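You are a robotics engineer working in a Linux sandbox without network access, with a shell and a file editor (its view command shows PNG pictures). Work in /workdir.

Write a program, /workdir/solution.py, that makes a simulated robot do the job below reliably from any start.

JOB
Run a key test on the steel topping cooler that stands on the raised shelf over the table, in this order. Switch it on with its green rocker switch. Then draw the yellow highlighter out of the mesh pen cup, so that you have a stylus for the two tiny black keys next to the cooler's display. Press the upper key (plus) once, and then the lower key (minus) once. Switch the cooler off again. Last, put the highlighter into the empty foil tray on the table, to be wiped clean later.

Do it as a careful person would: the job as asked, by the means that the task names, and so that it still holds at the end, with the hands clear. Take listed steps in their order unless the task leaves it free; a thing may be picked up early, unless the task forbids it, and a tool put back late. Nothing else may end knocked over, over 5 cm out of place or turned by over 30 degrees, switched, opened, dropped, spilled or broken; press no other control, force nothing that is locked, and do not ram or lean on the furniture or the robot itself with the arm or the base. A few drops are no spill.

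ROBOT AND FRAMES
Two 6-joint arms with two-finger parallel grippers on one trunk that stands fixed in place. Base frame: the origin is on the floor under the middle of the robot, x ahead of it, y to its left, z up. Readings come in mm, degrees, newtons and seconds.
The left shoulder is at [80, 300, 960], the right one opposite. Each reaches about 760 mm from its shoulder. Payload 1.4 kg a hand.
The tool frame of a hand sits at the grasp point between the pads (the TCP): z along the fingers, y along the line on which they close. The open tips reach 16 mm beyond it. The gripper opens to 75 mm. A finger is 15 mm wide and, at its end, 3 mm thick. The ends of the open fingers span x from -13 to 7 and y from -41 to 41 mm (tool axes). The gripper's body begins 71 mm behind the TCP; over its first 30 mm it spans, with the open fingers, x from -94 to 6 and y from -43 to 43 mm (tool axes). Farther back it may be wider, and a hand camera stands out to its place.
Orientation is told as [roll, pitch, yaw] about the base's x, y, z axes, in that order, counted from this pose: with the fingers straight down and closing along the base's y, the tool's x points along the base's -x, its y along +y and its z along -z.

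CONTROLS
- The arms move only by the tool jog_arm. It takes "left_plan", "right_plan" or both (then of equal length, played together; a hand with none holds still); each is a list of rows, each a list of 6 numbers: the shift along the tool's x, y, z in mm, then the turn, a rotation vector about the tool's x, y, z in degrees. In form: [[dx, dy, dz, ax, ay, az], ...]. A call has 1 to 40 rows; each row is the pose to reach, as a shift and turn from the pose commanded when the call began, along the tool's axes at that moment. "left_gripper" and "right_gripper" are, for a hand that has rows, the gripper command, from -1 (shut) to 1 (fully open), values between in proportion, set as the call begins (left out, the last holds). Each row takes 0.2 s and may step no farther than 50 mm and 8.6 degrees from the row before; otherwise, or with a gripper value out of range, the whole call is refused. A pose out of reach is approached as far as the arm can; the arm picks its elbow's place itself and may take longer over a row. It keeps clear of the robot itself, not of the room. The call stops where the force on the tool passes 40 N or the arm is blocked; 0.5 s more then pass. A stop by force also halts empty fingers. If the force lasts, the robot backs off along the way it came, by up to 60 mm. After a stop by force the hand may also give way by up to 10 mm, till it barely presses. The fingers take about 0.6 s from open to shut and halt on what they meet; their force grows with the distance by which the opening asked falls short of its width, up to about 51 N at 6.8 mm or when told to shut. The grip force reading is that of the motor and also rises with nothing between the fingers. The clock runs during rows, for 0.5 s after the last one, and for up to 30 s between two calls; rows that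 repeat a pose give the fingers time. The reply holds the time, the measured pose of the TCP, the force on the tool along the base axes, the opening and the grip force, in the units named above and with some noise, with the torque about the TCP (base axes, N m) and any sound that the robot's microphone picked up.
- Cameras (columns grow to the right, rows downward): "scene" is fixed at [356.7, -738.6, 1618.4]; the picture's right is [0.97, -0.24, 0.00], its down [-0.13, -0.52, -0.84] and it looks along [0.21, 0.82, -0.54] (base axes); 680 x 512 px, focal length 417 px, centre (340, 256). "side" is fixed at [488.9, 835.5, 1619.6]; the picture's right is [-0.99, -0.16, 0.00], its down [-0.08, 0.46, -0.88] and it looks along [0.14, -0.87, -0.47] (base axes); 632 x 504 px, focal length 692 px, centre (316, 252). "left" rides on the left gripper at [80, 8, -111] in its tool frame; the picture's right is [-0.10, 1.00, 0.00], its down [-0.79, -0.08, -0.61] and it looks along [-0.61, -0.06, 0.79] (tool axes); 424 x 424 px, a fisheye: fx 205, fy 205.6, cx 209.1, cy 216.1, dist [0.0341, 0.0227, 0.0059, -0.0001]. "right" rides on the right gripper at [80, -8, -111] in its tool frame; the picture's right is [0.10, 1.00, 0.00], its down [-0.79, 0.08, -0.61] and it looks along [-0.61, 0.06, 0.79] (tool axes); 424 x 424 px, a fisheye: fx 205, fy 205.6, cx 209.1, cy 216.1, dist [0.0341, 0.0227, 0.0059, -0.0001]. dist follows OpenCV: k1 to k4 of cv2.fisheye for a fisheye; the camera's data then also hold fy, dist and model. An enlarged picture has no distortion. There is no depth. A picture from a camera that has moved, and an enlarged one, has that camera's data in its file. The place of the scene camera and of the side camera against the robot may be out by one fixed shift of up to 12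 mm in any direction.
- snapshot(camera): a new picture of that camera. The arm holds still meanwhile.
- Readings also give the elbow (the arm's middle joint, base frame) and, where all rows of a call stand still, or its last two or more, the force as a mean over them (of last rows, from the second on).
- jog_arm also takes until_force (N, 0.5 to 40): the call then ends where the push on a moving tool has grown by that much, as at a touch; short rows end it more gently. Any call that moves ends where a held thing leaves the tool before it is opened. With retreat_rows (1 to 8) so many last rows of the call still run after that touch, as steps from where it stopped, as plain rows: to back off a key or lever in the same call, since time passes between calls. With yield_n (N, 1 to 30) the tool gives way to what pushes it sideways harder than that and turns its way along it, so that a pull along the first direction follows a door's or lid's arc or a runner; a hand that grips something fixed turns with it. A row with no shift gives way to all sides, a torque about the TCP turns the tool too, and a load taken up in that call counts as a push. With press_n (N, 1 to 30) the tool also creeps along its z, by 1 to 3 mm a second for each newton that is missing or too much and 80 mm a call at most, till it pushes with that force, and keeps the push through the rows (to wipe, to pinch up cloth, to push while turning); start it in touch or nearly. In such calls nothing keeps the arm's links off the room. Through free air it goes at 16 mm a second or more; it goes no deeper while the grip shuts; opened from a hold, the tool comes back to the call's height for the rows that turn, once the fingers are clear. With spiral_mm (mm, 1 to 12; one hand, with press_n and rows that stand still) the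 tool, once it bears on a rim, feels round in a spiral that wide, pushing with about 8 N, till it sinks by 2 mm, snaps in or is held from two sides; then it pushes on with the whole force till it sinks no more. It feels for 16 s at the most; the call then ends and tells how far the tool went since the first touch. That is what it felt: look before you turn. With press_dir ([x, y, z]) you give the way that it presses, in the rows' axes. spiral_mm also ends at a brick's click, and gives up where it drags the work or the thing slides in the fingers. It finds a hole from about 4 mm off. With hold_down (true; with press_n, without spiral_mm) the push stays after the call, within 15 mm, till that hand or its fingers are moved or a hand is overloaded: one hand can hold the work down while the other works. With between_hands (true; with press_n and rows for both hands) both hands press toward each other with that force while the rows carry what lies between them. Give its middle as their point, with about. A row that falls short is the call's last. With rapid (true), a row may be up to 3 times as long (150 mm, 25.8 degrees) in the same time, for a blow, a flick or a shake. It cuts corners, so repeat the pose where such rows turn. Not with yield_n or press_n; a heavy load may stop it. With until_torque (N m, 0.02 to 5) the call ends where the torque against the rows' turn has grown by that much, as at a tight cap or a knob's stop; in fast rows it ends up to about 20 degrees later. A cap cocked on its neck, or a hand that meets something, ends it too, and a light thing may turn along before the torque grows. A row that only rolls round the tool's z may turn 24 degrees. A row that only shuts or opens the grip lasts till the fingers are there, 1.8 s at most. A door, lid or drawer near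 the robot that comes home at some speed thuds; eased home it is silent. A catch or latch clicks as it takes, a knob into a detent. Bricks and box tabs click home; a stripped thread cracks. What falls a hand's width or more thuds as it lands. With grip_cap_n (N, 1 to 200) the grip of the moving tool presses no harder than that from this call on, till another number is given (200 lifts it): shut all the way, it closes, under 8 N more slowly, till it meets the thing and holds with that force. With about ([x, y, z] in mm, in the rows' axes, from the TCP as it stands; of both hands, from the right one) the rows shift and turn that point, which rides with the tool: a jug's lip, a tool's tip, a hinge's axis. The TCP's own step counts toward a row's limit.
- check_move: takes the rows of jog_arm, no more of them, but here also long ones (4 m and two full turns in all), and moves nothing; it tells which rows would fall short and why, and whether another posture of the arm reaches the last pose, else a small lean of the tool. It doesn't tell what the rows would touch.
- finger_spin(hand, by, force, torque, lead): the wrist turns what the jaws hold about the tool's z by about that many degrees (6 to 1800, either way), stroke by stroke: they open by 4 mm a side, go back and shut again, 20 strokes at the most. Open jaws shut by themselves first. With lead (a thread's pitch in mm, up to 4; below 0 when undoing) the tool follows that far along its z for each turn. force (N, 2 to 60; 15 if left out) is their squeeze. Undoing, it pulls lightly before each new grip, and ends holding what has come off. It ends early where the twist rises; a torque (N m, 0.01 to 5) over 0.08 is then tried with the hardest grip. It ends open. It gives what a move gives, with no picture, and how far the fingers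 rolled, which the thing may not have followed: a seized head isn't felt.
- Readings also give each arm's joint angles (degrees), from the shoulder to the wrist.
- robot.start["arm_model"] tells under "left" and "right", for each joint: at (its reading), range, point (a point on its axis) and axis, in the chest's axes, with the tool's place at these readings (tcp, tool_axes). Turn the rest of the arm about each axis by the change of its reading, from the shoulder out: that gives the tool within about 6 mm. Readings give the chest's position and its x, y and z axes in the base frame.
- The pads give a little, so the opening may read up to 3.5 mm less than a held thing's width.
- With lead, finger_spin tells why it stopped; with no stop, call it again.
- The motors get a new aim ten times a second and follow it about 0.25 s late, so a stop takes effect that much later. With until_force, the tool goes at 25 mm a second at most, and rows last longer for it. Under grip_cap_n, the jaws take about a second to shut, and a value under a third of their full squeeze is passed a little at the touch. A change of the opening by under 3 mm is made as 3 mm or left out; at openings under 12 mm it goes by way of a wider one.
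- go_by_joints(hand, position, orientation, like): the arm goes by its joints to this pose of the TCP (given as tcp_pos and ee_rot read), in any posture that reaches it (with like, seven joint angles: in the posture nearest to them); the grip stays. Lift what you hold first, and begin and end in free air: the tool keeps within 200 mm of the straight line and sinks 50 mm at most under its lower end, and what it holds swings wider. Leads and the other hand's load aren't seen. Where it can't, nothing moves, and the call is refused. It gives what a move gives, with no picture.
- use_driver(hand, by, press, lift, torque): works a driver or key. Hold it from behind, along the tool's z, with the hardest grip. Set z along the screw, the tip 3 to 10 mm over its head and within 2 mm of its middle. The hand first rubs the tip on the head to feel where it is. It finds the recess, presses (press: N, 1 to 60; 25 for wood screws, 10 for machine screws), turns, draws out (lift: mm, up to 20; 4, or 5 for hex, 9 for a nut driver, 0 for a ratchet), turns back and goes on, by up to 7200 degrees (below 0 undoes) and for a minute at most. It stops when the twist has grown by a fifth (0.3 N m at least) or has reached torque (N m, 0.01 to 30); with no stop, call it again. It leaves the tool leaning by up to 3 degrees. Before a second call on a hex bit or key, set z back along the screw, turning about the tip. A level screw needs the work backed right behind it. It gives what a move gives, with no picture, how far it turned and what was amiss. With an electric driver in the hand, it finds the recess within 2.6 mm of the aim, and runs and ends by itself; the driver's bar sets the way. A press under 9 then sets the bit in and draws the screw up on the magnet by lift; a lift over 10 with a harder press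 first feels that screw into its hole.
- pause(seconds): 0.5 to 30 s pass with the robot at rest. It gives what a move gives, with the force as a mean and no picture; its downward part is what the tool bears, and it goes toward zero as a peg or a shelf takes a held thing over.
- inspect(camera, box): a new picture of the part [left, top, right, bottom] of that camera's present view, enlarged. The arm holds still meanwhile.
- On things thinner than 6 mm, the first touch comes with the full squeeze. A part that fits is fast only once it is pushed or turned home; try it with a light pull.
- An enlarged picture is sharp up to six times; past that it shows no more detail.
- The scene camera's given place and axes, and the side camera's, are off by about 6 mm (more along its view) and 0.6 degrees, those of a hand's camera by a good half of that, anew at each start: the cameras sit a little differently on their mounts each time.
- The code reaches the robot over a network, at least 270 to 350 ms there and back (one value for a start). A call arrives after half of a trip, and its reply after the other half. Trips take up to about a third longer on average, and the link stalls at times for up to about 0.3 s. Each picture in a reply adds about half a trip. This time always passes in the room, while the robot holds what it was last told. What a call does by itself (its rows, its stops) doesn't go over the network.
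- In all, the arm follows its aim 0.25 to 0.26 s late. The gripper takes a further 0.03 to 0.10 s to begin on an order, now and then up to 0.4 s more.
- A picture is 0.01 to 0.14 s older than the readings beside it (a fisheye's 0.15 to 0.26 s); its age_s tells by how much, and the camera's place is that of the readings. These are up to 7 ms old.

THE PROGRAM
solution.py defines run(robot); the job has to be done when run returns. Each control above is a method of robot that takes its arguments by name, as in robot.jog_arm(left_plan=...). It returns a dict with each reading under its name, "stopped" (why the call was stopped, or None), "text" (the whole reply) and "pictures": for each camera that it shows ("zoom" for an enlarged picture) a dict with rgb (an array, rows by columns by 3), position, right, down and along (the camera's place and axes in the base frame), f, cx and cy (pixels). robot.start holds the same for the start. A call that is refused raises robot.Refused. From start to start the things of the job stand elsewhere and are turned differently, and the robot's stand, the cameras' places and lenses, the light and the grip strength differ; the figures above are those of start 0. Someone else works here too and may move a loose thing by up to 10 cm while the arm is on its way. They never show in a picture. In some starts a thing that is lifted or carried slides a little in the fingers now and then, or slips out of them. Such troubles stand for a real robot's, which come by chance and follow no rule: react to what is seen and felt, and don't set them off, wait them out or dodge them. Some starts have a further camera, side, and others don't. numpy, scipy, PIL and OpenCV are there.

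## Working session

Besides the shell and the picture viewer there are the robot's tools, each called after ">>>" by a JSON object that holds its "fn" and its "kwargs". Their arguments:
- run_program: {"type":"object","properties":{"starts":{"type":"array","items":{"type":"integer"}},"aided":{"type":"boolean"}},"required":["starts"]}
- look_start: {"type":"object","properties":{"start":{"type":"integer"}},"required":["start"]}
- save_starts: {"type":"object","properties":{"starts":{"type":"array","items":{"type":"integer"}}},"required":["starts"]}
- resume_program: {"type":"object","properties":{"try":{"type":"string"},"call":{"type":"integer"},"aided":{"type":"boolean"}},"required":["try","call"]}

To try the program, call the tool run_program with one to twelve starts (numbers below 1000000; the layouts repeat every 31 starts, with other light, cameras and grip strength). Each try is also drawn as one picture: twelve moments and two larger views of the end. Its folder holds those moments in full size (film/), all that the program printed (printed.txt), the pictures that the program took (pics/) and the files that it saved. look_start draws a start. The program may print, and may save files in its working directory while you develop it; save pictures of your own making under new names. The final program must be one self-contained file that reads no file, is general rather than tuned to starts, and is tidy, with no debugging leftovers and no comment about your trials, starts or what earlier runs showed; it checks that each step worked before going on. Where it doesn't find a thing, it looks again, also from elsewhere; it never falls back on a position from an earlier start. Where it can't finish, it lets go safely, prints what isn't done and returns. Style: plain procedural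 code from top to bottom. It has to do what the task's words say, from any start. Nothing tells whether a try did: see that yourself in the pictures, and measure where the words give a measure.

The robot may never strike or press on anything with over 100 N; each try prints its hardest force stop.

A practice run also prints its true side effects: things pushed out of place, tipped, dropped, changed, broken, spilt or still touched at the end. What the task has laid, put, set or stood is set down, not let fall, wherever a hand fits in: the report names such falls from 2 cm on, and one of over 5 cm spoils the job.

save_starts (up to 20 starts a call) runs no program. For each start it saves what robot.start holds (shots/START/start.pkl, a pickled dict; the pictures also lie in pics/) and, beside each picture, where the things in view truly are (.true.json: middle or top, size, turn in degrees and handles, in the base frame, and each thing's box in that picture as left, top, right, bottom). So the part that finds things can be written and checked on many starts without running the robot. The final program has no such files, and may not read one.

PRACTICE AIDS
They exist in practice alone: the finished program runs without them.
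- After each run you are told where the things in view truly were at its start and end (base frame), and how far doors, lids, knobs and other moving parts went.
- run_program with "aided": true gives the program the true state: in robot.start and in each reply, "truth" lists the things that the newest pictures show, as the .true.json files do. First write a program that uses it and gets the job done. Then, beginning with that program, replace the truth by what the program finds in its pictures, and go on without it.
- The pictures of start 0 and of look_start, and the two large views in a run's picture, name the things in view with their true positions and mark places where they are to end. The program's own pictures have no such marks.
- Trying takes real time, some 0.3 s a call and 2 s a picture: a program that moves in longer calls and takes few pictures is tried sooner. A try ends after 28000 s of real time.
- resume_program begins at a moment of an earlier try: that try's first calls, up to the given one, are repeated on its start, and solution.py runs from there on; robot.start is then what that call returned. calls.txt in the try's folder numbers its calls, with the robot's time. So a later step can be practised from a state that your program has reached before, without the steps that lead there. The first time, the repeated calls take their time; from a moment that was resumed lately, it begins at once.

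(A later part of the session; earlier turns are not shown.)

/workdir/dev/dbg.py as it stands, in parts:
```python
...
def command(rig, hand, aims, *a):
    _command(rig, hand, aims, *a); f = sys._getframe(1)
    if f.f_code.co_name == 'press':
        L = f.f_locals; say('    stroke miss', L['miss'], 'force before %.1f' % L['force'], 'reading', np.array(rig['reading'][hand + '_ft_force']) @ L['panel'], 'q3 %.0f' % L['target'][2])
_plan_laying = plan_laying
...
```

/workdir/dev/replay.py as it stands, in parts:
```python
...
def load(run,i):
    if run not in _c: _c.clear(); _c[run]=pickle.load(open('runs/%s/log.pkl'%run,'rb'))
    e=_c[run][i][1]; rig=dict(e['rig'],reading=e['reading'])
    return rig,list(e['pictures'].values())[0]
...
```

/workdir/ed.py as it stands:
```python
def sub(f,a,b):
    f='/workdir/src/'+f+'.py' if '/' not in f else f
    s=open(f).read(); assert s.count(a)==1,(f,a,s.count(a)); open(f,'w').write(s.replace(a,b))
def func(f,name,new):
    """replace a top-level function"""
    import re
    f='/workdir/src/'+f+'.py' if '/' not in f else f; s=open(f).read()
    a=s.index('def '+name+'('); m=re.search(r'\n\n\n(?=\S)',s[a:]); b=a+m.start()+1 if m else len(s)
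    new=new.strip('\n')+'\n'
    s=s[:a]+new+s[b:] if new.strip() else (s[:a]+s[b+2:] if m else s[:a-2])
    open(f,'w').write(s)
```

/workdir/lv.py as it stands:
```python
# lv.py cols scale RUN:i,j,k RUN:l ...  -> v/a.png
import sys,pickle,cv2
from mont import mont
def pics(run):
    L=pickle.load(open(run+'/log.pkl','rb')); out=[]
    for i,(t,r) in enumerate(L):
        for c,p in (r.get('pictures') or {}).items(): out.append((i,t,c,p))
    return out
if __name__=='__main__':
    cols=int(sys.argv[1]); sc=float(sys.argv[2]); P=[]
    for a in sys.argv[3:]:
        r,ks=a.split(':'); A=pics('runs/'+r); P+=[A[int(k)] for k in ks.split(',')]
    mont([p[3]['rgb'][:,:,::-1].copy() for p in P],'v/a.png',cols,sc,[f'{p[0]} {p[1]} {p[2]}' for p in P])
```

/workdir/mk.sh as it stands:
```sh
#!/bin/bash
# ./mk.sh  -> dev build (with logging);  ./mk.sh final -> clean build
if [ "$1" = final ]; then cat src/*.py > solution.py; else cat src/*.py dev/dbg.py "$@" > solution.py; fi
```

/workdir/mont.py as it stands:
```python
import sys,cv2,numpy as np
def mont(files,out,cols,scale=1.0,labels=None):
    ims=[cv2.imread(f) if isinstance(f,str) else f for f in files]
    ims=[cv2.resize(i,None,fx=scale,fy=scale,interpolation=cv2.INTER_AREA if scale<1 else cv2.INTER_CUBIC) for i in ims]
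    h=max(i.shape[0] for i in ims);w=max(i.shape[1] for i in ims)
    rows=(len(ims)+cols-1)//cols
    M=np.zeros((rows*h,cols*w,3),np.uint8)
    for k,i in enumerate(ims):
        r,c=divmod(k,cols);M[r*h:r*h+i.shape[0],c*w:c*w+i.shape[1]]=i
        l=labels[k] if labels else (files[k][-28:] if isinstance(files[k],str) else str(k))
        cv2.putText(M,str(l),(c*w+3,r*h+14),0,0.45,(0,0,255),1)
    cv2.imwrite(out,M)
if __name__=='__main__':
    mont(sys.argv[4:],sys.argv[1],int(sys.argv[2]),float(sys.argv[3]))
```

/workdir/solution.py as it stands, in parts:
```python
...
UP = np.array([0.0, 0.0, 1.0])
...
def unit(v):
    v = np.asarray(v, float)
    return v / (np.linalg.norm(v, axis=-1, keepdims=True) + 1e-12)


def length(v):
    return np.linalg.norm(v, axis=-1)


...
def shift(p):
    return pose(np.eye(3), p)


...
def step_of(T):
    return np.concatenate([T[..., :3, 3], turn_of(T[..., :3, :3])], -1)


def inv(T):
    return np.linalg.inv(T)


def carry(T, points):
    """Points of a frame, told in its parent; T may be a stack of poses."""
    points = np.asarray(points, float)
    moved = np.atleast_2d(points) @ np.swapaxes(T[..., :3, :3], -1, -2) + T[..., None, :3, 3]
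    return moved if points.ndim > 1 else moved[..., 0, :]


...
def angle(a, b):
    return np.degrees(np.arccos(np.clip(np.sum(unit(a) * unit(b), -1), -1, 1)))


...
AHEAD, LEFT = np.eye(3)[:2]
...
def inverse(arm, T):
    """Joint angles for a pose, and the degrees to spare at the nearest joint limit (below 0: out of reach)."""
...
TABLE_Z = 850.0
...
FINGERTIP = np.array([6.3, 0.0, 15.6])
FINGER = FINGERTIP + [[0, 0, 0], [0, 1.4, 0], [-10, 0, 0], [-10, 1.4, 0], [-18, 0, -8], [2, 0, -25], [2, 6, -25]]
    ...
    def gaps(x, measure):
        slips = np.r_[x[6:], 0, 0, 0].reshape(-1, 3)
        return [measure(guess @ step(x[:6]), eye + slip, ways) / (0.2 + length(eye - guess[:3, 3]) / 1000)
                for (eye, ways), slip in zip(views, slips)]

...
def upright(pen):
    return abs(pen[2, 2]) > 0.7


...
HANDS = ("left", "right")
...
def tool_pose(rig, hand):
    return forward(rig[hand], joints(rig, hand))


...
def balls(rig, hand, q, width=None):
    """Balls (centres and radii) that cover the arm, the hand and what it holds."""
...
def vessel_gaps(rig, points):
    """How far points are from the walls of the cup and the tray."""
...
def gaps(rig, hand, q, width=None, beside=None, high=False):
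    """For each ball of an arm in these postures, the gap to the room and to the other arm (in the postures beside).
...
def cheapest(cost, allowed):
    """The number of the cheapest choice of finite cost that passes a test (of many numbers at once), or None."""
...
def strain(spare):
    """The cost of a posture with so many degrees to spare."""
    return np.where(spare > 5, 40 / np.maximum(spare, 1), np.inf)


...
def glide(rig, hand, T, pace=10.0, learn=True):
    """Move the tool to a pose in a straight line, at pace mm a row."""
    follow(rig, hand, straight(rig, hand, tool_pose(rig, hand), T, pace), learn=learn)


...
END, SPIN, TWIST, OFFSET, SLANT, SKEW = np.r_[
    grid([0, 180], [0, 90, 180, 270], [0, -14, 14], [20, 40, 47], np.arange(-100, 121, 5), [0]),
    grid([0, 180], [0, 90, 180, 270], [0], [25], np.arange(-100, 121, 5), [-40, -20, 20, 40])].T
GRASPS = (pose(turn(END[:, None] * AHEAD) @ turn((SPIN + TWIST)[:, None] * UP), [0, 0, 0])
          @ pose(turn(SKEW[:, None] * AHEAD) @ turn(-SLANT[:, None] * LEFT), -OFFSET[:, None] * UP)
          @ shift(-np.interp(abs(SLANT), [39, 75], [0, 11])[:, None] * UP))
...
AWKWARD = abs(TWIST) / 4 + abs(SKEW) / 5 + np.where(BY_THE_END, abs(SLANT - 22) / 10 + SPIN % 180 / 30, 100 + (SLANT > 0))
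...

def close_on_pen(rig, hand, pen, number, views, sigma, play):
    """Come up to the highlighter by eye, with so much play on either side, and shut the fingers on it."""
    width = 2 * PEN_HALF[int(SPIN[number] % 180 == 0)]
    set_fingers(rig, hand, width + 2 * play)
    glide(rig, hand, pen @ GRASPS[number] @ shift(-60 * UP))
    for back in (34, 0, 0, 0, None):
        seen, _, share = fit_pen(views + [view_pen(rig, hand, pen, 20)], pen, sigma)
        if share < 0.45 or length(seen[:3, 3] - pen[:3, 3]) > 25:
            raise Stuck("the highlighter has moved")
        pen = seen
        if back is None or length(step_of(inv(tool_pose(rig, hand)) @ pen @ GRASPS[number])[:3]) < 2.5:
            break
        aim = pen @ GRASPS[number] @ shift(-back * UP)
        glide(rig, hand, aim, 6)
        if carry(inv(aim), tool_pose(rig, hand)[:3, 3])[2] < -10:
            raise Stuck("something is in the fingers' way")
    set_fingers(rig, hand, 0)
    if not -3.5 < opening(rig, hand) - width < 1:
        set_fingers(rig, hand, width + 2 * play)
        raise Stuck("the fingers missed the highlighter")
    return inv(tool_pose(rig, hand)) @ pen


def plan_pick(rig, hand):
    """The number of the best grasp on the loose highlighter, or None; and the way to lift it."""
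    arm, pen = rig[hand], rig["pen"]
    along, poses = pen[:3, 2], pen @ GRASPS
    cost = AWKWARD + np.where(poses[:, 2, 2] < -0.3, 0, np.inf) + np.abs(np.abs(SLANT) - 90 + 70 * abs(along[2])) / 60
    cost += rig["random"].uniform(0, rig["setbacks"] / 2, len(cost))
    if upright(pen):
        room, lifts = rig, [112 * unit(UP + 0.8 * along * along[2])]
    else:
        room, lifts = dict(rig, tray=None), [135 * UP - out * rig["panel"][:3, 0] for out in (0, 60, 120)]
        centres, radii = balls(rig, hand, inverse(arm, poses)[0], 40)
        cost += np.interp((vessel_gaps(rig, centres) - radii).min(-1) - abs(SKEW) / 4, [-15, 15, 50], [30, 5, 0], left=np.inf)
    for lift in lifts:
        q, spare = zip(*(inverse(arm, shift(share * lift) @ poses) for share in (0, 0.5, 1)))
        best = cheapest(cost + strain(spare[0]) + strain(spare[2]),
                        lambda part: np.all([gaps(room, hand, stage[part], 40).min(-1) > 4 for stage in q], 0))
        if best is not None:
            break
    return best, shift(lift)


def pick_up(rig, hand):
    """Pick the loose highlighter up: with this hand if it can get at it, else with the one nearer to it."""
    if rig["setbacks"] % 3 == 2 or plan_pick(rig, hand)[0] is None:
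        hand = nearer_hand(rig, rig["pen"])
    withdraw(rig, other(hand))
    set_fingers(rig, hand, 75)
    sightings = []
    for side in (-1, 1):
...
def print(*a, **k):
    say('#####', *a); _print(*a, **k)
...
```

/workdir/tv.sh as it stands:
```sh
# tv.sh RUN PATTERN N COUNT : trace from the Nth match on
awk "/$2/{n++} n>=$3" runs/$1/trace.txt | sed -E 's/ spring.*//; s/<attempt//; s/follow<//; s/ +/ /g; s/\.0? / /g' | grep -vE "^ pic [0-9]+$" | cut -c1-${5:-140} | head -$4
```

```bash
cd /workdir && python - <<'E'
from ed import *
sub('g_pen','''def close_on_pen(''','''def grasp_pose(pen, number):
    """The tool's pose for a grasp, raised if the fingertips would meet the table."""
    T = pen @ GRASPS[number]
    return shift(max(TABLE_Z + 1 - carry(T, FINGER)[:, 2].min(), 0) * UP) @ T


def close_on_pen(''')
sub('g_pen','''    glide(rig, hand, pen @ GRASPS[number] @ shift(-60 * UP))''','''    glide(rig, hand, grasp_pose(pen, number) @ shift(-60 * UP))''')
sub('g_pen','''length(step_of(inv(tool_pose(rig, hand)) @ pen @ GRASPS[number])[:3]) < 2.5''','''length((grasp_pose(pen, number) - tool_pose(rig, hand))[:3, 3]) < 2.5''')
sub('g_pen','''aim = pen @ GRASPS[number] @ shift(-back * UP)''','''aim = grasp_pose(pen, number) @ shift(-back * UP)''')
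func('g_pen','plan_pick','''
def plan_pick(rig, hand):
    """The number of the best grasp on the loose highlighter, or None; and the way to lift it.

    In the cup, the fingertips should keep off the rim. Elsewhere the whole hand and its camera's line of sight
    should keep off the cup and the tray.
    """
    arm, pen = rig[hand], rig["pen"]
    along, poses = pen[:3, 2], pen @ GRASPS
    cost = AWKWARD + np.where(poses[:, 2, 2] < -0.3, 0, np.inf) + np.abs(np.abs(SLANT) - 90 + 70 * abs(along[2])) / 60
    cost += rig["random"].uniform(0, rig["setbacks"] / 2, len(cost))
    if upright(pen):
        room, lifts = rig, [112 * unit(UP + 0.8 * along * along[2])]
        cost += np.interp(vessel_gaps(rig, carry(poses, FINGERTIP + [20 * LEFT, -20 * LEFT])).min(-1), [0, 7], [8, 0])
    else:
        room, lifts = dict(rig, tray=None), [135 * UP - out * rig["panel"][:3, 0] for out in (0, 60, 120)]
        centres, radii = balls(rig, hand, inverse(arm, poses)[0], 40)
        cost += np.interp((vessel_gaps(rig, centres) - radii).min(-1) - abs(SKEW) / 4, [-15, 15, 50], [30, 5, 0], left=np.inf)
        sight = np.linspace((poses @ arm["mount"])[:, :3, 3], pen[:3, 3], 16)[:-3]
        cost += np.interp(vessel_gaps(rig, sight).min(0), [3, 15], [15, 0])
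    for lift in lifts:
        q, spare = zip(*(inverse(arm, shift(share * lift) @ poses) for share in (0, 0.5, 1)))
        best = cheapest(cost + strain(spare[0]) + strain(spare[2]),
                        lambda part: np.all([gaps(room, hand, stage[part], 40).min(-1) > 4 for stage in q], 0))
        if best is not None:
            break
    return best, shift(lift)
''')
E
cat bak/src018/*.py > /tmp/old_solution.py; ./mk.sh && cat > t45.py <<'E'
from dev.replay import *
import solution as S, glob, sys
sys.path.insert(0,'/tmp'); import old_solution as O
for f in sorted(glob.glob('runs/01[457]_*/log.pkl')):
    run=f.split('/')[1]; L=log(run)
    tr=open('runs/'+run+'/trace.txt').read().splitlines()
    idx=[int(l.split()[1]) for l in tr if l.startswith('  pic') and 'close_on_pen<pick_up' in l]
    for i in [i for i in idx if i-1 not in idx]:
        rig,p=load(run,i); hand=list(L[i][1]['pictures'])[0]; rig['setbacks']=0
        a,b=O.plan_pick(rig,hand)[0],plan_pick(rig,hand)[0]
        d=lambda n: None if n is None else [int(v[n]) for v in (SPIN,TWIST,OFFSET,SLANT,SKEW)]+['p%.0f'%(angle((rig['pen']@GRASPS[n])[:3,2],UP)-90)]
        if a!=b: print(run,i,upright(rig['pen']),d(a),d(b))
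E
python t45.py
```

```text
017_start12 52 True [270, 0, 40, 80, 0, 'p20'] [270, 0, 47, 75, 0, 'p25']
017_start2 36 True [270, 0, 47, 80, 0, 'p26'] [0, -14, 47, 70, 0, 'p24']
017_start2 45 True [270, 0, 47, 85, 0, 'p21'] [270, 14, 47, 80, 0, 'p25']
017_start58 158 False [90, 14, 40, -55, 0, 'p54'] [90, 0, 25, -50, -40, 'p56']
```

```bash
cd /workdir && cat > t46.py <<'E'
from dev.replay import *
import solution as S
for run,i in (('017_start58',114),('017_start58',115),('017_start58',125),('017_start58',136),('017_start58',158),('017_start58',159)):
    rig,p=load(run,i); hand=list(log(run)[i][1]['pictures'])[0]; pen=rig['pen']
    eye=p['pose'][:3,3]
    print(i,'eye',carry(inv(rig['tray']),eye),'pen',carry(inv(rig['tray']),pen[:3,3]),vessel_gaps(rig,np.linspace(eye,pen[:3,3],16)).round())
    rig['setbacks']=0; n=plan_pick(rig,hand)[0]; T=pen@GRASPS[n]; eye=(T@rig[hand]['mount'])[:3,3]
    c,r=balls(rig,hand,inverse(rig[hand],T)[0],40)
    print('   plan',[int(v[n]) for v in (SPIN,TWIST,OFFSET,SLANT,SKEW)],'awk',AWKWARD[n],'gap',(vessel_gaps(rig,c)-r).min().round(),carry(inv(rig['tray']),eye),vessel_gaps(rig,np.linspace(eye,pen[:3,3],16)).min().round())
E
python t46.py
```

```text
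114 eye [111.5  12.9  73. ] pen [-84.9 103.5   9.9] [32. 24. 22. 26. 24. 17.  9.  2. -2.  4. 10. 16. 22. 28. 34. 41.]
   plan [270, 14, 40, -45, 0] awk 103.5 gap -15.0 [75.2 29.  31.1] -2.0
115 eye [98.9 21.5 49.2] pen [-84.9 103.5   9.9] [ 5.  7. 18. 19. 14.  8.  3. -3.  2.  8. 13. 19. 24. 30. 35. 41.]
   plan [270, 14, 40, -45, 0] awk 103.5 gap -15.0 [75.2 29.  31.1] -2.0
125 eye [99.6 26.5 64.9] pen [-88.4  88.8   9.4] [20. 18. 23. 21. 16. 11.  6.  1. -3.  1.  5.  9. 13. 17. 22. 27.]
   plan [90, 14, 20, -45, 0] awk 103.5 gap -11.0 [59.  36.2 31.4] -2.0
136 eye [ 10.9 289.6 176.5] pen [-94.   87.    9.8] [229. 219. 210. 202. 194. 177. 160. 143. 127. 110.  94.  79.  65.  51.  38.  27.]
   plan [90, 14, 20, -45, 0] awk 103.5 gap -10.0 [54.7 37.5 30.9] -2.0
158 eye [110.7  36.8 101.4] pen [-81.4 116.8   9.7] [26. 34. 43. 39. 32. 26. 21. 19. 19. 22. 27. 33. 38. 43. 49. 54.]
   plan [90, 0, 25, -50, -40] awk 108.0 gap -1.0 [ 69.7 134.   58.4] 54.0
159 eye [95.8 44.7 67.3] pen [-81.4 116.8   9.7] [22. 20. 16. 11.  8.  8. 11. 15. 20. 25. 30. 35. 39. 44. 49. 54.]
   plan [90, 0, 25, -50, -40] awk 108.0 gap -1.0 [ 69.7 134.   58.4] 54.0
```

```bash
cd /workdir && cat > t47.py <<'E'
from dev.replay import *
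import solution as S
run,i='017_start58',114
rig,p=load(run,i); hand='left'; pen=rig['pen']; arm=rig[hand]
print(carry(inv(rig['panel']),pen[:3,3]),pen[:3,2],carry(inv(rig['tray'])@pen,[[0,0,59],[0,0,-59]]))
for hand in HANDS:
  arm=rig[hand]
  poses=pen@GRASPS; q,sp=inverse(arm,poses); ok=(sp>5)&(poses[:,2,2]<-.3)
  sp2=np.max([inverse(arm,shift(135*UP-o*rig['panel'][:3,0])@poses)[1] for o in (0,)],0)
  sp3=np.max([inverse(arm,shift(135*UP-o*rig['panel'][:3,0])@poses)[1] for o in (60,120)],0)
  c,r=balls(rig,hand,q,40); vg=(vessel_gaps(rig,c)-r).min(-1)
  g=gaps(dict(rig,tray=None),hand,q,40).min(-1)
  sg=vessel_gaps(rig,np.linspace((poses @ arm["mount"])[:, :3, 3], pen[:3, 3], 16)[:-3]).min(0)
  ns=np.flatnonzero(ok&(g>4)); print(hand,ok.sum(),len(ns))
  for n in ns[np.argsort(-(vg-abs(SKEW)/4)[ns])][:14]: print([int(v[n]) for v in (END,SPIN,TWIST,OFFSET,SLANT,SKEW)],'spare %.0f %.0f %.0f vg %.0f sight %.0f'%(sp[n],sp2[n],sp3[n],vg[n],sg[n]))
E
python t47.py
```

```text
[-226.7 -534.5 -390.2] [ 0.3 -1.   0. ] [[-139.3  126.3   10.3]
 [ -30.5   80.7    9.5]]
left 208 11
[0, 90, 14, 40, 65, 0] spare 5 -41 0 vg -9 sight 41
[0, 90, 14, 40, 60, 0] spare 6 -28 0 vg -11 sight 40
[0, 90, 14, 47, 70, 0] spare 6 -52 -5 vg -12 sight 42
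[0, 90, 14, 47, 60, 0] spare 7 -27 1 vg -12 sight 40
[0, 90, 14, 47, 65, 0] spare 6 -39 1 vg -12 sight 41
[0, 270, 14, 40, -50, 0] spare 11 -46 25 vg -12 sight -2
[0, 270, 14, 40, -45, 0] spare 25 -35 34 vg -15 sight -2
[0, 270, 14, 20, -45, 0] spare 17 -41 33 vg -16 sight -2
[0, 270, 14, 47, -50, 0] spare 15 -44 26 vg -18 sight -1
[0, 270, 0, 25, -50, -40] spare 14 -46 25 vg -11 sight 43
[0, 270, 14, 47, -45, 0] spare 27 -34 34 vg -21 sight -1
right 160 0
```

```bash
cd /workdir && python - <<'E'
from ed import *
sub('g_pen','[-15, 15, 50], [30, 5, 0]','[-25, 15, 50], [38, 5, 0]')
sub('g_pen','[3, 15], [15, 0]','[3, 15], [30, 0]')
import re,glob
for f in sorted(glob.glob('runs/01[345]_*/trace.txt')):
    t=open(f).read(); st=int(re.search(r'start(\d+)',f)[1])
    parts=t.split('=====')[1:]
    print(st%31,'early' if 'take_stylus<switch' in parts[1] else '-',''.join(str(len(re.findall('click',' '.join(l for l in p.splitlines() if l.startswith('!!!'))))) for p in parts),t.count('Setback'),t.count('force on the tool passed'),end=' | ')
E
./mk.sh; cat t18.sh; time bash t18.sh 2>&1 | cut -c1-150
```

```text
11 early 02011100 3 0 | 14 - 01011100 0 0 | 21 - 01011100 0 0 | 23 - 01011100 0 0 | 25 - 01011100 0 0 | 28 early 01011100 0 0 | 10 early 01011100 0 0 | 12 - 01011100 0 0 | 15 - 01011100 0 0 | 16 - 01011100 0 0 | 2 early 01011100 0 0 | 3 - 01011100 0 0 | 5 - 01011100 0 0 | 6 - 01011100 0 0 | 7 - 01011100 0 0 | 8 - 01011100 7 0 | 13 early 01011100 0 0 | 17 - 01011100 0 0 | 18 - 01011100 0 0 | 19 - 01011100 0 0 | 20 - 01011100 0 0 | 22 - 0100 8 0 | 24 - 01011100 0 0 | 26 - 01011100 0 0 | 27 - 0100 8 0 | 29 - 01011100 0 0 | 30 - 01011100 1 0 | 0 - 01011100 0 0 | python3 t18.py $(seq 0 15) > /tmp/a.txt & python3 t18.py $(seq 16 30) > /tmp/b.txt; wait; cat /tmp/a.txt /tmp/b.txt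 | awk '/finger/{printf "%s %s ", $1, $2; if ($4=="None") printf "NOFINGER "} /slant/{printf "%s %s", $2, ($6=="None"?"NOPRESS":"")} /tray|NO PICK/{print}' | tr -s ' '
0 left 40.0 tray 645 14.9 laying right 2.8 tcp [-5.7 0. 82.2] [-43.3 0. 33.2] pitch 21 35 rock 0 [15. 43. 84. -1. 84. -4.] 3s
1 right 25.0 tray 334 4.7 laying right 4.7 tcp [-22.3 7.2 98.8] [ 43.3 -14.1 24.2] pitch 32 55 rock 0 [-77. 13. 116. 48. 55. -85.] 1s
2 left 50.0 tray 522 inf laying right 3.4 tcp [ 4.4 -0.7 88.7] [-45. 7.1 24.2] pitch 27 45 rock 0 [-23. 46. 69. 52. 47. -71.] 1s
3 left 30.0 tray 582 3.5 laying right 2.6 tcp [-4.5 0. 88.7] [45.6 0. 24.2] pitch 27 45 rock 0 [ 30. 35. 92. 9. 102. 12.] 1s
4 left 25.0 tray 639 3.3 laying left 3.3 tcp [-4.5 -0. 88.7] [45.6 -0. 24.2] pitch 22 40 rock 0 [-10. 58. 51. 34. 53. -39.] 1s
5 left 40.0 tray 537 19.9 laying right 2.8 tcp [15.1 -2.4 94.4] [-46.4 7.4 15. ] pitch 32 55 rock 0 [ -2. 41. 78. 38. 63. -47.] 2s
6 left 30.0 tray 609 3.6 laying right 2.7 tcp [ 4.4 0.7 88.7] [-45. -7.1 24.2] pitch 27 45 rock 0 [ 26. 43. 78. 18. 110. 21.] 1s
7 left 25.0 tray 619 3.1 laying left 3.1 tcp [ 5.6 -0.9 82.2] [42.8 -6.8 33.2] pitch 16 30 rock 0 [ 25. 46. 79. 7. 132. 31.] 1s
8 left 50.0 tray 559 inf laying right 2.6 tcp [-15.1 2.4 94.4] [46.4 -7.4 15. ] pitch 32 55 rock 0 [ -2. 41. 79. 31. 69. -32.] 1s
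9 left NOFINGER 40.0 tray 500 15.0 laying right 2.6 tcp [15.1 -2.4 94.4] [-46.4 7.4 15. ] pitch 32 55 rock 0 [ 3. 29. 99. 24. 69. -34.] 2s
10 left 40.0 tray 536 9.3 laying right 2.5 tcp [15.1 2.4 94.4] [-46.4 -7.4 15. ] pitch 32 55 rock 0 [ 9. 32. 95. 19. 98. 12.] 3s
11 left NOFINGER 45.0 tray 495 inf laying right 2.6 tcp [-15.1 -2.4 94.4] [46.4 7.4 15. ] pitch 32 55 rock 0 [ 4. 28. 100. 23. 111. 33.] 2s
12 left 40.0 tray 544 inf laying right 2.6 tcp [15.1 -2.4 94.4] [-46.4 7.4 15. ] pitch 32 55 rock 0 [ -1. 39. 82. 32. 67. -37.] 1s
13 left NOFINGER 40.0 tray 453 10.5 laying right 3.5 tcp [15.1 2.4 94.4] [-46.4 -7.4 15. ] pitch 32 55 rock 0 [ 11. 35. 86. 52. 124. 78.] 3s
14 left 25.0 tray 651 3.8 laying left 3.8 tcp [-1.5 -0.2 88.1] [39.8 6.3 42. ] pitch 21 35 rock 0 [ -7. 55. 58. 23. 54. -31.] 1s
15 left 45.0 tray 541 17.7 laying right 2.5 tcp [15.2 0. 94.4] [-47. 0. 15.] pitch 32 55 rock 0 [ 7. 33. 92. 21. 101. 16.] 2s
16 left 25.0 tray 480 7.2 laying right 2.9 tcp [-15.1 2.4 94.4] [46.4 -7.4 15. ] pitch 32 55 rock 0 [ 0. 32. 92. 38. 60. -57.] 2s
17 left 35.0 tray 599 inf laying right 2.6 tcp [ 4.5 0. 88.7] [-45.6 0. 24.2] pitch 27 45 rock 0 [ 6. 39. 86. 12. 102. 12.] 1s
18 left 40.0 tray 543 4.5 laying right 2.6 tcp [-15.1 -2.4 94.4] [46.4 7.4 15. ] pitch 32 55 rock 0 [ 22. 38. 84. 30. 112. 34.] 1s
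19 left 45.0 tray 518 inf laying right 2.5 tcp [-15.1 -2.4 94.4] [46.4 7.4 15. ] pitch 32 55 rock 0 [ 1. 29. 99. 19. 103. 19.] 1s
20 left 50.0 tray 524 inf laying right 5.0 tcp [ 1.4 0.5 88.1] [-38.3 -12.4 42. ] pitch 26 40 rock 0 [ 12. 49. 61. 59. 139. 76.] 1s
21 right 25.0 tray 457 2.7 laying right 2.7 tcp [-15.2 0. 94.4] [47. -0. 15.] pitch 27 50 rock 0 [-66. 13. 124. 3. 83. -8.] 1s
22 left 25.0 tray 608 4.4 laying left 4.4 tcp [-1.4 0.5 88.1] [ 38.3 -12.4 42. ] pitch 21 35 rock 0 [ -8. 49. 67. 25. 47. -40.] 1s
23 left 45.0 tray 592 inf laying right 6.7 tcp [21.4 0.9 88.1] [-12.4 -23.7 42. ] pitch 26 40 rock 0 [ 12. 51. 59. 40. 132. 49.] 1s
24 left 25.0 tray 515 2.6 laying left 2.6 tcp [-15.2 -0. 94.4] [47. 0. 15.] pitch 27 50 rock 0 [ 13. 30. 99. 20. 116. 35.] 1s
25 right 25.0 tray 331 5.1 laying right 5.1 tcp [22.3 -7.2 98.8] [-43.3 14.1 24.2] pitch 32 55 rock 0 [-96. 14. 115. 50. 55. -89.] 1s
26 left 35.0 tray 574 5.3 laying right 2.5 tcp [-15.2 0. 94.4] [47. -0. 15.] pitch 32 55 rock 0 [17. 39. 82. 24. 97. 10.] 1s
27 left 25.0 tray 605 3.1 laying left 3.1 tcp [ 4.5 0. 88.7] [-45.6 0. 24.2] pitch 22 40 rock 0 [ -5. 54. 58. 38. 48. -49.] 1s
28 left 40.0 tray 703 inf laying right 15.5 tcp [-5.1 -8.7 72.5] [ 4.5 -18.3 56.6] pitch 19 21 rock -32 [ 3. 74. 30. 15. 49. 15.] 2s
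29 left 40.0 tray 486 16.4 laying right 2.5 tcp [15.1 -2.4 94.4] [-46.4 7.4 15. ] pitch 32 55 rock 0 [ -3. 24. 107. 18. 74. -24.] 1s
30 left 25.0 tray 562 3.6 laying left 3.6 tcp [ 4.5 0. 88.7] [-45.6 -0. 24.2] pitch 22 40 rock 0 [-13. 56. 53. 55. 42. -69.] 1s
real	0m26.960s
user	0m42.301s
sys	0m1.677s
```

```bash
cd /workdir && awk '/===== switch True/{p=1} /===== take_stylus/{p=0} p' runs/013_start42/trace.txt | grep "stroke\|####\|!!!\|display\|travel<press" | sed -E 's/ spring.*//; s/<attempt//; s/follow<//; s/ +/ /g; s/\.0? / /g; s/force before/F/; s/stroke miss//' | cut -c1-110
```

```text
 [90s] left travel<press<switch q [ 6 41 62 -38 76 -77.] miss [-1.6 -0.4 3.9]
  [12.9 2.9 -0.4] F 0 reading [-9.6 0.8 -2.6] q3 42
  [11.5 2.5 -0.7] F -8.5 reading [-9.4 -0 -2.4] q3 41
  [9.6 0.5 1.4] F -0.1 reading [-10.2 -0.2 -2.8] q3 40
  [ 9.4 0.5 -0.4] F 3.5 reading [-5.6 -0.6 -2.4] q3 39
  [6.9 0.3 0.5] F -26.6 reading [-9.1 0.3 -2.5] q3 38
  [ 6.5 -0.1 -0.1] F -15.8 reading [-8.9 -0.5 -2.7] q3 37
  [ 6.5 -0.1 -0.1] F 18.2 reading [-9.9 -0.8 -2.1] q3 36
  [ 4.7 -2 -1.6] F -28 reading [-9 0.7 -2 ] q3 35
  [3 0 0.9] F -17.9 reading [-8.8 0.6 -1.6] q3 33
  [1.8 0.2 1.1] F -36 reading [-9.2 0.5 -1.7] q3 32
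  [1.4 0.3 0.1] F -30.9 reading [-9.1 0.5 -2.5] q3 31
  [1.4 0.3 0 ] F 27.1 reading [-9.6 1.5 -2.5] q3 29
  [0.1 0.4 0.1] F -7.3 reading [-11.4 1.2 -3.1] q3 27
  [-0.2 0.4 -0.1] F -25 reading [-10.4 1.6 -2.1] q3 25
  [-0.4 0.3 -0.3] F 22.6 reading [-7.6 0.6 -2 ] q3 23
 pic 40 left display_lit<switch
##### Setback: the rocker didn't flip
 [140s] left travel<press<switch q [ 6 41 62 -38 76 -77.] miss [ 0.1 -0 1.7]
  [11.7 1.7 1.4] F 0 reading [-8.7 0.8 -2.5] q3 42
  [11.4 1.7 0.2] F 8.1 reading [-9 0.3 -2.1] q3 41
  [ 9.3 -0.2 2.6] F 12.4 reading [-8.6 0.1 -2.9] q3 40
  [ 8.5 -1.1 1.6] F 8.8 reading [-1.5 0 0.1] q3 39
  [7.8 1 0.8] F 6.6 reading [-10 0.2 -2.2] q3 38
  [ 6.5 1 -0.2] F -10 reading [-10.2 0.3 -2.7] q3 37
  [ 5.9 1.1 -0.2] F 9.5 reading [-12.5 0.6 -3.9] q3 35
  [4.3 0.1 0.6] F -1.8 reading [-8.9 0.8 -3.2] q3 34
 pic 51 left display_lit<switch
##### Setback: the rocker didn't flip
 [177s] left travel<press<switch q [ 6 41 62 -38 76 -77.] miss [-0 -0.5 -1.7]
  [13.1 2.1 1.1] F 0 reading [-8.4 0.7 -2.3] q3 43
  [10.9 0.9 2.7] F -5.6 reading [-9 0.3 -3.3] q3 42
  [10.9 0.9 -1.2] F -17.3 reading [-9.8 -0.1 -3.3] q3 41
  [9.1 0.9 0.4] F -20.2 reading [-9.9 0.1 -3.8] q3 40
  [8.8 0.6 0.4] F 4.1 reading [-9.6 0.4 -2 ] q3 39
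  [ 7.2 0.7 -0.6] F -24.8 reading [-8.3 0.4 -2 ] q3 38
  [ 7.2 0.7 -0.6] F 7.5 reading [-10.1 0.3 -2.6] q3 37
  [5.2 0.2 1.8] F 10 reading [-10.5 0.5 -3.1] q3 36
  [ 4.8 -0.3 -0.7] F -1.4 reading [-14.7 0.8 -3.3] q3 34
  [ 2.8 -0.4 1.1] F -13.1 reading [-9.3 0.1 -3 ] q3 33
  [ 2.7 -0.5 -1.1] F -19.2 reading [-15.6 0.7 -4.3] q3 32
  [ 1.9 -0.3 -0.2] F 9.3 reading [-9.3 0.3 -3.3] q3 30
  [ 1.2 -0.4 -0.3] F 18 reading [-17.3 1.2 -4.1] q3 29
  [ 0.1 -0.3 0.2] F 11.4 reading [-4.2 -0.6 -0.6] q3 27
  [-0.2 -0.4 -0.1] F -1.1 reading [ 5.3 -0.3 2.2] q3 25
  [-0.5 -0.5 -0.4] F -11.1 reading [-7.6 1.4 -0.7] q3 23
!!! [219s] left ['heard: click'] None command<follow
 pic 70 left display_lit<switch
##### Setback: the rocker didn't flip
 [302s] left travel<press<switch q [ 14 18 74 -2 129 90.] miss [ 2.8 0.2 -10 ]
  [10.9 2.4 -0.5] F 0 reading [-5 0.4 -2.3] q3 59
  [6.2 1.3 1.9] F -1 reading [-3.8 0.6 -1.1] q3 59
  [ 4.5 -0.2 -1.4] F -0.3 reading [-5.4 0.2 -2.4] q3 59
  [ 0.6 -0.8 -0.4] F -0.9 reading [-5 0.1 -2.1] q3 59
  [-1.4 0.2 -2.3] F -0.1 reading [-6.3 0.6 -2.6] q3 59
  [-6.1 1 3.3] F -1.5 reading [-4.7 -0.3 -0.6] q3 59
  [-6.6 1 2.9] F 0.8 reading [-10.7 -0.3 -3.8] q3 59
  [-6.6 1.1 2.7] F 3.6 reading [-9.2 0.4 -1.9] q3 59
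!!! [327s] left ['heard: click'] None command<press<switch
  [-6.8 1.1 2.2] F 6.1 reading [-5.2 -0.5 0.4] q3 59
 pic 99 left display_lit<switch
```

```bash
cd /workdir && ./mk.sh
```

```text
(no output)
```

>>> {"fn": "run_program", "kwargs": {"starts": [70,66,71,73,74,85]}}

```text
start 70: the program ran to its end; ended at 312 s after 199 calls; force stops 0; side effects: none; picture: runs/019_start70/film.png
truly, at the start (base frame, mm): topping cooler power switch middle [760.0, 215.0, 1250.0], turned to -7.0 degrees (shut -7.0, open 7.0); highlighter middle [563.0, -79.0, 914.0], turned 1.0 degrees; topping cooler warmer key middle [758.0, 185.0, 1210.0], slid to -0.0 (shut 0.0, open 2.0); topping cooler colder key middle [758.0, 185.0, 1191.0], slid to -0.0 (shut 0.0, open 2.0); foil tray middle [617.0, -252.0, 871.0], turned -135.0 degrees; mesh pen cup middle [576.0, -77.0, 899.0], turned 1.0 degrees; pan divider bar middle [738.0, 246.0, 1115.0], turned 2.0 degrees
truly, at the end (base frame, mm): topping cooler power switch middle [760.0, 215.0, 1250.0], turned to -7.0 degrees (shut -7.0, open 7.0); highlighter middle [611.0, -258.0, 866.0], turned -160.0 degrees; topping cooler warmer key middle [758.0, 185.0, 1210.0], slid to -0.0 (shut 0.0, open 2.0); topping cooler colder key middle [758.0, 185.0, 1191.0], slid to -0.0 (shut 0.0, open 2.0); foil tray middle [618.0, -253.0, 871.0], turned -135.0 degrees; pan divider bar middle [738.0, 246.0, 1115.0], turned 2.0 degrees; mesh pen cup middle [576.0, -77.0, 899.0], turned 1.0 degrees; pan divider bar middle [733.0, 566.0, 1115.0], turned 1.0 degrees
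truly, parts that move: topping cooler power switch turns from -7 (shut) to 7 (open) degrees: -7 at the start, -7 to 7 on the way, -7 at the end; topping cooler warmer key slides from 0 (shut) to 2 (open) mm: -0 at the start, -0 to 2 on the way, -0 at the end; topping cooler colder key slides from 0 (shut) to 2 (open) mm: -0 at the start, -0 to 2 on the way, -0 at the end; desk fan speed dial turns from 0 (shut) to 180 (open) degrees: 0 at the start, 0 to 0 on the way, 0 at the end; tape roll turns from 0 (shut) to 360 (open) degrees: -0 at the start, -0 to -0 on the way, -0 at the end

start 66: the program ran to its end; ended at 264 s after 168 calls; force stops 0; side effects: none; picture: runs/019_start66/film.png
truly, at the start (base frame, mm): topping cooler power switch middle [403.0, 762.0, 1250.0], turned to -7.0 degrees (shut -7.0, open 7.0); highlighter middle [443.0, 411.0, 914.0], turned 41.0 degrees; topping cooler warmer key middle [421.0, 738.0, 1210.0], slid to -0.0 (shut 0.0, open 2.0); topping cooler colder key middle [421.0, 738.0, 1191.0], slid to -0.0 (shut 0.0, open 2.0); foil tray middle [699.0, 296.0, 871.0], turned 138.0 degrees; mesh pen cup middle [451.0, 420.0, 899.0], turned 41.0 degrees
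truly, at the end (base frame, mm): topping cooler power switch middle [403.0, 762.0, 1250.0], turned to -7.0 degrees (shut -7.0, open 7.0); highlighter middle [704.0, 294.0, 866.0], turned 132.0 degrees; topping cooler warmer key middle [421.0, 738.0, 1210.0], slid to -0.0 (shut 0.0, open 2.0); topping cooler colder key middle [421.0, 738.0, 1191.0], slid to -0.0 (shut 0.0, open 2.0); foil tray middle [706.0, 292.0, 871.0], turned 138.0 degrees; mesh pen cup middle [445.0, 422.0, 899.0], turned 44.0 degrees
truly, parts that move: topping cooler power switch turns from -7 (shut) to 7 (open) degrees: -7 at the start, -7 to 7 on the way, -7 at the end; topping cooler warmer key slides from 0 (shut) to 2 (open) mm: -0 at the start, -0 to 2 on the way, -0 at the end; topping cooler colder key slides from 0 (shut) to 2 (open) mm: -0 at the start, -0 to 2 on the way, -0 at the end; desk fan speed dial turns from 0 (shut) to 180 (open) degrees: 0 at the start, 0 to 0 on the way, 0 at the end; tape roll turns from 0 (shut) to 360 (open) degrees: -0 at the start, -0 to -0 on the way, -0 at the end; tray sealer head turns from 0 (shut) to 62 (open) degrees: -0 at the start, -0 to -0 on the way, -0 at the end; tray sealer power switch turns from -7 (shut) to 7 (open) degrees: -7 at the start, -7 to -7 on the way, -7 at the end

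start 71: the program ran to its end; ended at 376 s after 229 calls; force stops 0; side effects: none; picture: runs/019_start71/film.png
truly, at the start (base frame, mm): topping cooler power switch middle [802.0, 261.0, 1250.0], turned to -7.0 degrees (shut -7.0, open 7.0); highlighter middle [581.0, -16.0, 914.0], turned -4.0 degrees; topping cooler warmer key middle [797.0, 231.0, 1210.0], slid to -0.0 (shut 0.0, open 2.0); topping cooler colder key middle [797.0, 231.0, 1191.0], slid to -0.0 (shut 0.0, open 2.0); foil tray middle [551.0, -207.0, 871.0], turned 51.0 degrees; mesh pen cup middle [594.0, -15.0, 899.0], turned -4.0 degrees; pan divider bar middle [783.0, 293.0, 1115.0], turned -3.0 degrees
truly, at the end (base frame, mm): topping cooler power switch middle [802.0, 261.0, 1250.0], turned to -7.0 degrees (shut -7.0, open 7.0); highlighter middle [553.0, -210.0, 866.0], turned -143.0 degrees; topping cooler warmer key middle [797.0, 231.0, 1210.0], slid to -0.0 (shut 0.0, open 2.0); topping cooler colder key middle [797.0, 231.0, 1191.0], slid to -0.0 (shut 0.0, open 2.0); foil tray middle [560.0, -203.0, 871.0], turned 50.0 degrees; pan divider bar middle [783.0, 293.0, 1115.0], turned -3.0 degrees
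truly, parts that move: topping cooler power switch turns from -7 (shut) to 7 (open) degrees: -7 at the start, -7 to 7 on the way, -7 at the end; topping cooler warmer key slides from 0 (shut) to 2 (open) mm: -0 at the start, -0 to 2 on the way, -0 at the end; topping cooler colder key slides from 0 (shut) to 2 (open) mm: -0 at the start, -0 to 2 on the way, -0 at the end; desk fan speed dial turns from 0 (shut) to 180 (open) degrees: 0 at the start, 0 to 0 on the way, 0 at the end; tape roll turns from 0 (shut) to 360 (open) degrees: -0 at the start, -0 to -0 on the way, -0 at the end; tray sealer power switch turns from -7 (shut) to 7 (open) degrees: -7 at the start, -7 to -7 on the way, -7 at the end

start 73: the program ran to its end; ended at 326 s after 199 calls; force stops 0; side effects: none; picture: runs/019_start73/film.png
truly, at the start (base frame, mm): topping cooler power switch middle [800.0, 228.0, 1250.0], turned to -7.0 degrees (shut -7.0, open 7.0); highlighter middle [584.0, -53.0, 914.0], turned -3.0 degrees; topping cooler warmer key middle [795.0, 198.0, 1210.0], slid to -0.0 (shut 0.0, open 2.0); topping cooler colder key middle [795.0, 198.0, 1191.0], slid to -0.0 (shut 0.0, open 2.0); foil tray middle [554.0, -335.0, 871.0], turned 136.0 degrees; mesh pen cup middle [596.0, -51.0, 899.0], turned -3.0 degrees; pan divider bar middle [780.0, 260.0, 1115.0], turned -2.0 degrees
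truly, at the end (base frame, mm): topping cooler power switch middle [800.0, 228.0, 1250.0], turned to -7.0 degrees (shut -7.0, open 7.0); highlighter middle [557.0, -336.0, 866.0], turned 94.0 degrees; topping cooler warmer key middle [795.0, 198.0, 1210.0], slid to -0.0 (shut 0.0, open 2.0); topping cooler colder key middle [795.0, 198.0, 1191.0], slid to -0.0 (shut 0.0, open 2.0); foil tray middle [557.0, -340.0, 871.0], turned 136.0 degrees; pan divider bar middle [780.0, 260.0, 1115.0], turned -2.0 degrees; mesh pen cup middle [596.0, -51.0, 899.0], turned -3.0 degrees
truly, parts that move: topping cooler power switch turns from -7 (shut) to 7 (open) degrees: -7 at the start, -7 to 7 on the way, -7 at the end; topping cooler warmer key slides from 0 (shut) to 2 (open) mm: -0 at the start, -0 to 2 on the way, -0 at the end; topping cooler colder key slides from 0 (shut) to 2 (open) mm: -0 at the start, -0 to 2 on the way, -0 at the end; desk fan speed dial turns from 0 (shut) to 180 (open) degrees: 0 at the start, 0 to 0 on the way, 0 at the end; tape roll turns from 0 (shut) to 360 (open) degrees: -0 at the start, -0 to -0 on the way, -0 at the end; tray sealer power switch turns from -7 (shut) to 7 (open) degrees: -7 at the start, -7 to -7 on the way, -7 at the end; tray sealer head turns from 0 (shut) to 62 (open) degrees: -0 at the start, -0 to -0 on the way, -0 at the end

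start 74: the program ran to its end; ended at 327 s after 205 calls; force stops 0; side effects: none; picture: runs/019_start74/film.png
truly, at the start (base frame, mm): topping cooler power switch middle [756.0, 280.0, 1250.0], turned to -7.0 degrees (shut -7.0, open 7.0); highlighter middle [564.0, -18.0, 914.0], turned 2.0 degrees; topping cooler warmer key middle [754.0, 250.0, 1210.0], slid to -0.0 (shut 0.0, open 2.0); topping cooler colder key middle [754.0, 250.0, 1191.0], slid to -0.0 (shut 0.0, open 2.0); foil tray middle [601.0, -242.0, 871.0], turned 50.0 degrees; mesh pen cup middle [577.0, -15.0, 899.0], turned 2.0 degrees; pan divider bar middle [734.0, 310.0, 1115.0], turned 2.0 degrees
truly, at the end (base frame, mm): topping cooler power switch middle [756.0, 280.0, 1250.0], turned to -7.0 degrees (shut -7.0, open 7.0); highlighter middle [602.0, -245.0, 866.0], turned -93.0 degrees; topping cooler warmer key middle [754.0, 250.0, 1210.0], slid to -0.0 (shut 0.0, open 2.0); topping cooler colder key middle [754.0, 250.0, 1191.0], slid to -0.0 (shut 0.0, open 2.0); foil tray middle [605.0, -239.0, 871.0], turned 49.0 degrees; pan divider bar middle [734.0, 310.0, 1115.0], turned 2.0 degrees
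truly, parts that move: topping cooler power switch turns from -7 (shut) to 7 (open) degrees: -7 at the start, -7 to 7 on the way, -7 at the end; topping cooler warmer key slides from 0 (shut) to 2 (open) mm: -0 at the start, -0 to 2 on the way, -0 at the end; topping cooler colder key slides from 0 (shut) to 2 (open) mm: -0 at the start, -0 to 2 on the way, -0 at the end; desk fan speed dial turns from 0 (shut) to 180 (open) degrees: 0 at the start, 0 to 0 on the way, 0 at the end; tape roll turns from 0 (shut) to 360 (open) degrees: -0 at the start, -0 to -0 on the way, -0 at the end; tray sealer power switch turns from -7 (shut) to 7 (open) degrees: -7 at the start, -7 to -7 on the way, -7 at the end

start 85: the program ran to its end; ended at 345 s after 208 calls; force stops 0; side effects: none; picture: runs/019_start85/film.png
truly, at the start (base frame, mm): topping cooler power switch middle [792.0, 318.0, 1250.0], turned to -7.0 degrees (shut -7.0, open 7.0); highlighter middle [605.0, 18.0, 914.0], turned 3.0 degrees; topping cooler warmer key middle [790.0, 288.0, 1210.0], slid to -0.0 (shut 0.0, open 2.0); topping cooler colder key middle [790.0, 288.0, 1191.0], slid to -0.0 (shut 0.0, open 2.0); foil tray middle [652.0, -277.0, 871.0], turned -85.0 degrees; mesh pen cup middle [617.0, 20.0, 899.0], turned 3.0 degrees; pan divider bar middle [769.0, 348.0, 1115.0], turned 3.0 degrees
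truly, at the end (base frame, mm): topping cooler power switch middle [792.0, 318.0, 1250.0], turned to -7.0 degrees (shut -7.0, open 7.0); highlighter middle [648.0, -282.0, 866.0], turned 174.0 degrees; topping cooler warmer key middle [790.0, 288.0, 1210.0], slid to -0.0 (shut 0.0, open 2.0); topping cooler colder key middle [790.0, 288.0, 1191.0], slid to -0.0 (shut 0.0, open 2.0); foil tray middle [659.0, -287.0, 871.0], turned -85.0 degrees; pan divider bar middle [769.0, 348.0, 1115.0], turned 3.0 degrees
truly, parts that move: topping cooler power switch turns from -7 (shut) to 7 (open) degrees: -7 at the start, -7 to 7 on the way, -7 at the end; topping cooler warmer key slides from 0 (shut) to 2 (open) mm: -0 at the start, -0 to 2 on the way, -0 at the end; topping cooler colder key slides from 0 (shut) to 2 (open) mm: -0 at the start, -0 to 2 on the way, -0 at the end; desk fan speed dial turns from 0 (shut) to 180 (open) degrees: 0 at the start, 0 to 0 on the way, 0 at the end; tape roll turns from 0 (shut) to 360 (open) degrees: -0 at the start, -0 to -0 on the way, -0 at the end; tray sealer power switch turns from -7 (shut) to 7 (open) degrees: -7 at the start, -7 to -7 on the way, -7 at the end; tray sealer head turns from 0 (shut) to 62 (open) degrees: -0 at the start, -0 to -0 on the way, -0 at the end
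```

```bash
cd /workdir && cat > st.py <<'E'
import re,glob,sys
for f in sorted(glob.glob('runs/%s_*/trace.txt'%sys.argv[1])):
    t=open(f).read(); st=int(re.search(r'start(\d+)',f)[1])
    parts=t.split('=====')[1:]
    last=[]
    for p in parts:
        m=re.findall(r'stroke miss \[(.*?)\] force before (\S+)',p)
        if m: last.append('%d:(%s|%s)'%(len(m),','.join('%.0f'%float(x) for x in m[-1][0].split()),m[-1][1]))
    print(st,st%31,'early' if 'take_stylus<switch' in parts[1] else '-',''.join(str(len(re.findall('click',' '.join(l for l in p.splitlines() if l.startswith('!!!'))))) for p in parts),' '.join(last),re.findall('Setback: (.*)',t),t.count('force on the tool passed'))
E
python st.py 019; python st.py 015 | cut -c1-150;  python st.py 014 | cut -c1-150; python lv.py 4 0.7 014_start70:86,88,89 019_start70:89
```

```text
66 4 - 01011100 8:(-1,-0,-1|5.0) 9:(-6,-0,-5|2.4) 9:(-6,0,1|3.7) 10:(-5,-0,2|0.5) [] 0
70 8 - 01011100 14:(-1,0,-0|1.1) 7:(-3,-2,-1|2.8) 7:(-3,-2,-0|0.7) 8:(-3,0,1|5.3) [] 0
71 9 early 01011100 18:(-5,-0,-2|6.2) 11:(-5,-0,0|4.4) 8:(-6,-1,1|0.3) 11:(-9,-1,1|7.4) [] 0
73 11 early 01011100 14:(-5,-0,-5|5.0) 6:(-3,-0,-0|0.3) 8:(-3,-0,-2|2.2) 8:(-5,-0,1|3.0) [] 0
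74 12 - 01011100 13:(-0,-0,-2|6.5) 8:(-6,-1,1|3.1) 8:(-7,0,0|0.1) 9:(-9,1,1|5.0) [] 0
85 23 early 01011100 15:(-7,-2,1|19.6) 8:(-4,1,1|1.2) 8:(-5,-1,0|2.0) 10:(-8,1,-2|4.2) [] 0
44 13 early 01011100 10:(-7,0,0|7.7) 8:(-4,-0,-1|0.2) 9:(-5,-0,1|0.7) 10:(-9,-2,2|2.5) [] 0
48 17 - 01011100 13:(0,-1,-0|-2.7) 9:(-5,0,2|3.7) 8:(-5,0,-1|2.6) 10:(-9,0,3|4.1) [] 0
49 18 - 01011100 13:(-1,0,-1|-10.9) 7:(-5,-1,-2|1.9) 8:(-5,-0,1|1.8) 9:(-8,0,1|1.8) [] 0
50 19 - 01011100 13:(0,-0,-1|12.1) 10:(-2,-1,-1|1.4) 7:(-3,0,2|1.3) 8:(-4,1,-2|5.2) [] 0
51 20 - 01011100 9:(0,-1,-0|-3.7) 7:(-2,-1,-3|2.8) 9:(-4,-1,-1|1.2) 8:(-5,-0,3|3.7) [] 0
53 22 - 0100 10:(-2,-0,2|8.7) ["the highlighter isn't where it was", "the highlighter isn't where it was", "the highlighter isn't where it was", "the 
55 24 - 01011100 8:(-1,-1,-0|5.2) 10:(-7,0,-1|1.0) 11:(-7,-0,1|1.9) 9:(-8,1,1|1.7) [] 0
57 26 - 01011100 11:(1,0,-0|-2.0) 9:(-7,-0,-2|1.3) 9:(-8,0,-0|0.6) 9:(-13,-1,1|2.5) [] 0
58 27 - 0100 7:(-0,0,0|3.2) ["the highlighter isn't where it was", "the highlighter isn't where it was", "the highlighter isn't where it was", "the hi
60 29 - 01011100 12:(0,-0,-1|-4.3) 9:(-5,-1,-0|3.5) 8:(-6,-0,3|0.3) 10:(-8,0,2|0.9) [] 0
61 30 - 01011100 10:(-1,-1,4|2.7) 10:(-8,0,-2|3.4) 22:(-8,1,1|3.3) 11:(-11,0,1|2.4) ["the highlighter isn't where it was"] 0
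62 0 - 01011100 21:(0,0,1|4.9) 8:(-5,-0,0|4.2) 9:(-6,-1,-1|3.3) 10:(-8,-0,-0|3.9) [] 0
41 10 early 01011100 12:(-6,-1,2|14.4) 8:(-4,-2,-4|2.5) 16:(-4,-0,-2|0.5) 11:(-9,0,-0|6.7) [] 0
43 12 - 01011100 13:(1,0,-2|2.4) 10:(-6,-0,2|3.5) 11:(-7,0,0|-0.8) 9:(-8,-0,2|1.9) [] 0
46 15 - 01011100 14:(-1,-0,-0|15.8) 9:(-4,0,-4|5.5) 8:(-5,0,-1|3.0) 10:(-7,-0,-1|5.1) [] 0
47 16 - 01011100 14:(-1,0,-0|24.8) 9:(-4,1,3|0.3) 11:(-9,0,-1|0.6) 12:(-9,0,2|3.6) [] 0
64 2 early 01011100 18:(-3,-0,-5|3.8) 9:(-3,0,-3|2.5) 7:(-4,-0,-3|2.2) 8:(-5,3,-4|6.3) [] 0
65 3 - 01011100 12:(-0,-0,0|-17.1) 9:(-9,0,3|2.3) 13:(-9,1,2|3.2) 11:(-11,0,-2|6.8) [] 0
67 5 - 01011100 13:(0,-1,-0|1.9) 7:(-5,-1,-1|2.3) 8:(-6,-0,1|2.8) 10:(-7,1,3|6.0) [] 0
68 6 - 01011100 13:(-1,-0,0|-38.9) 10:(-7,0,-2|2.0) 11:(-10,0,1|1.6) 20:(-12,1,1|1.1) [] 0
69 7 - 01011100 8:(-1,-0,-1|5.8) 12:(-9,-0,-1|2.7) 13:(-10,1,1|3.0) 12:(-13,-0,2|4.7) [] 0
70 8 - 01011100 14:(-1,-1,1|7.1) 7:(-4,-0,-1|0.4) 7:(-5,0,0|0.8) 9:(-6,-0,0|5.9) ['the highlighter slipped out of the fingers', 'the highlighter could
```

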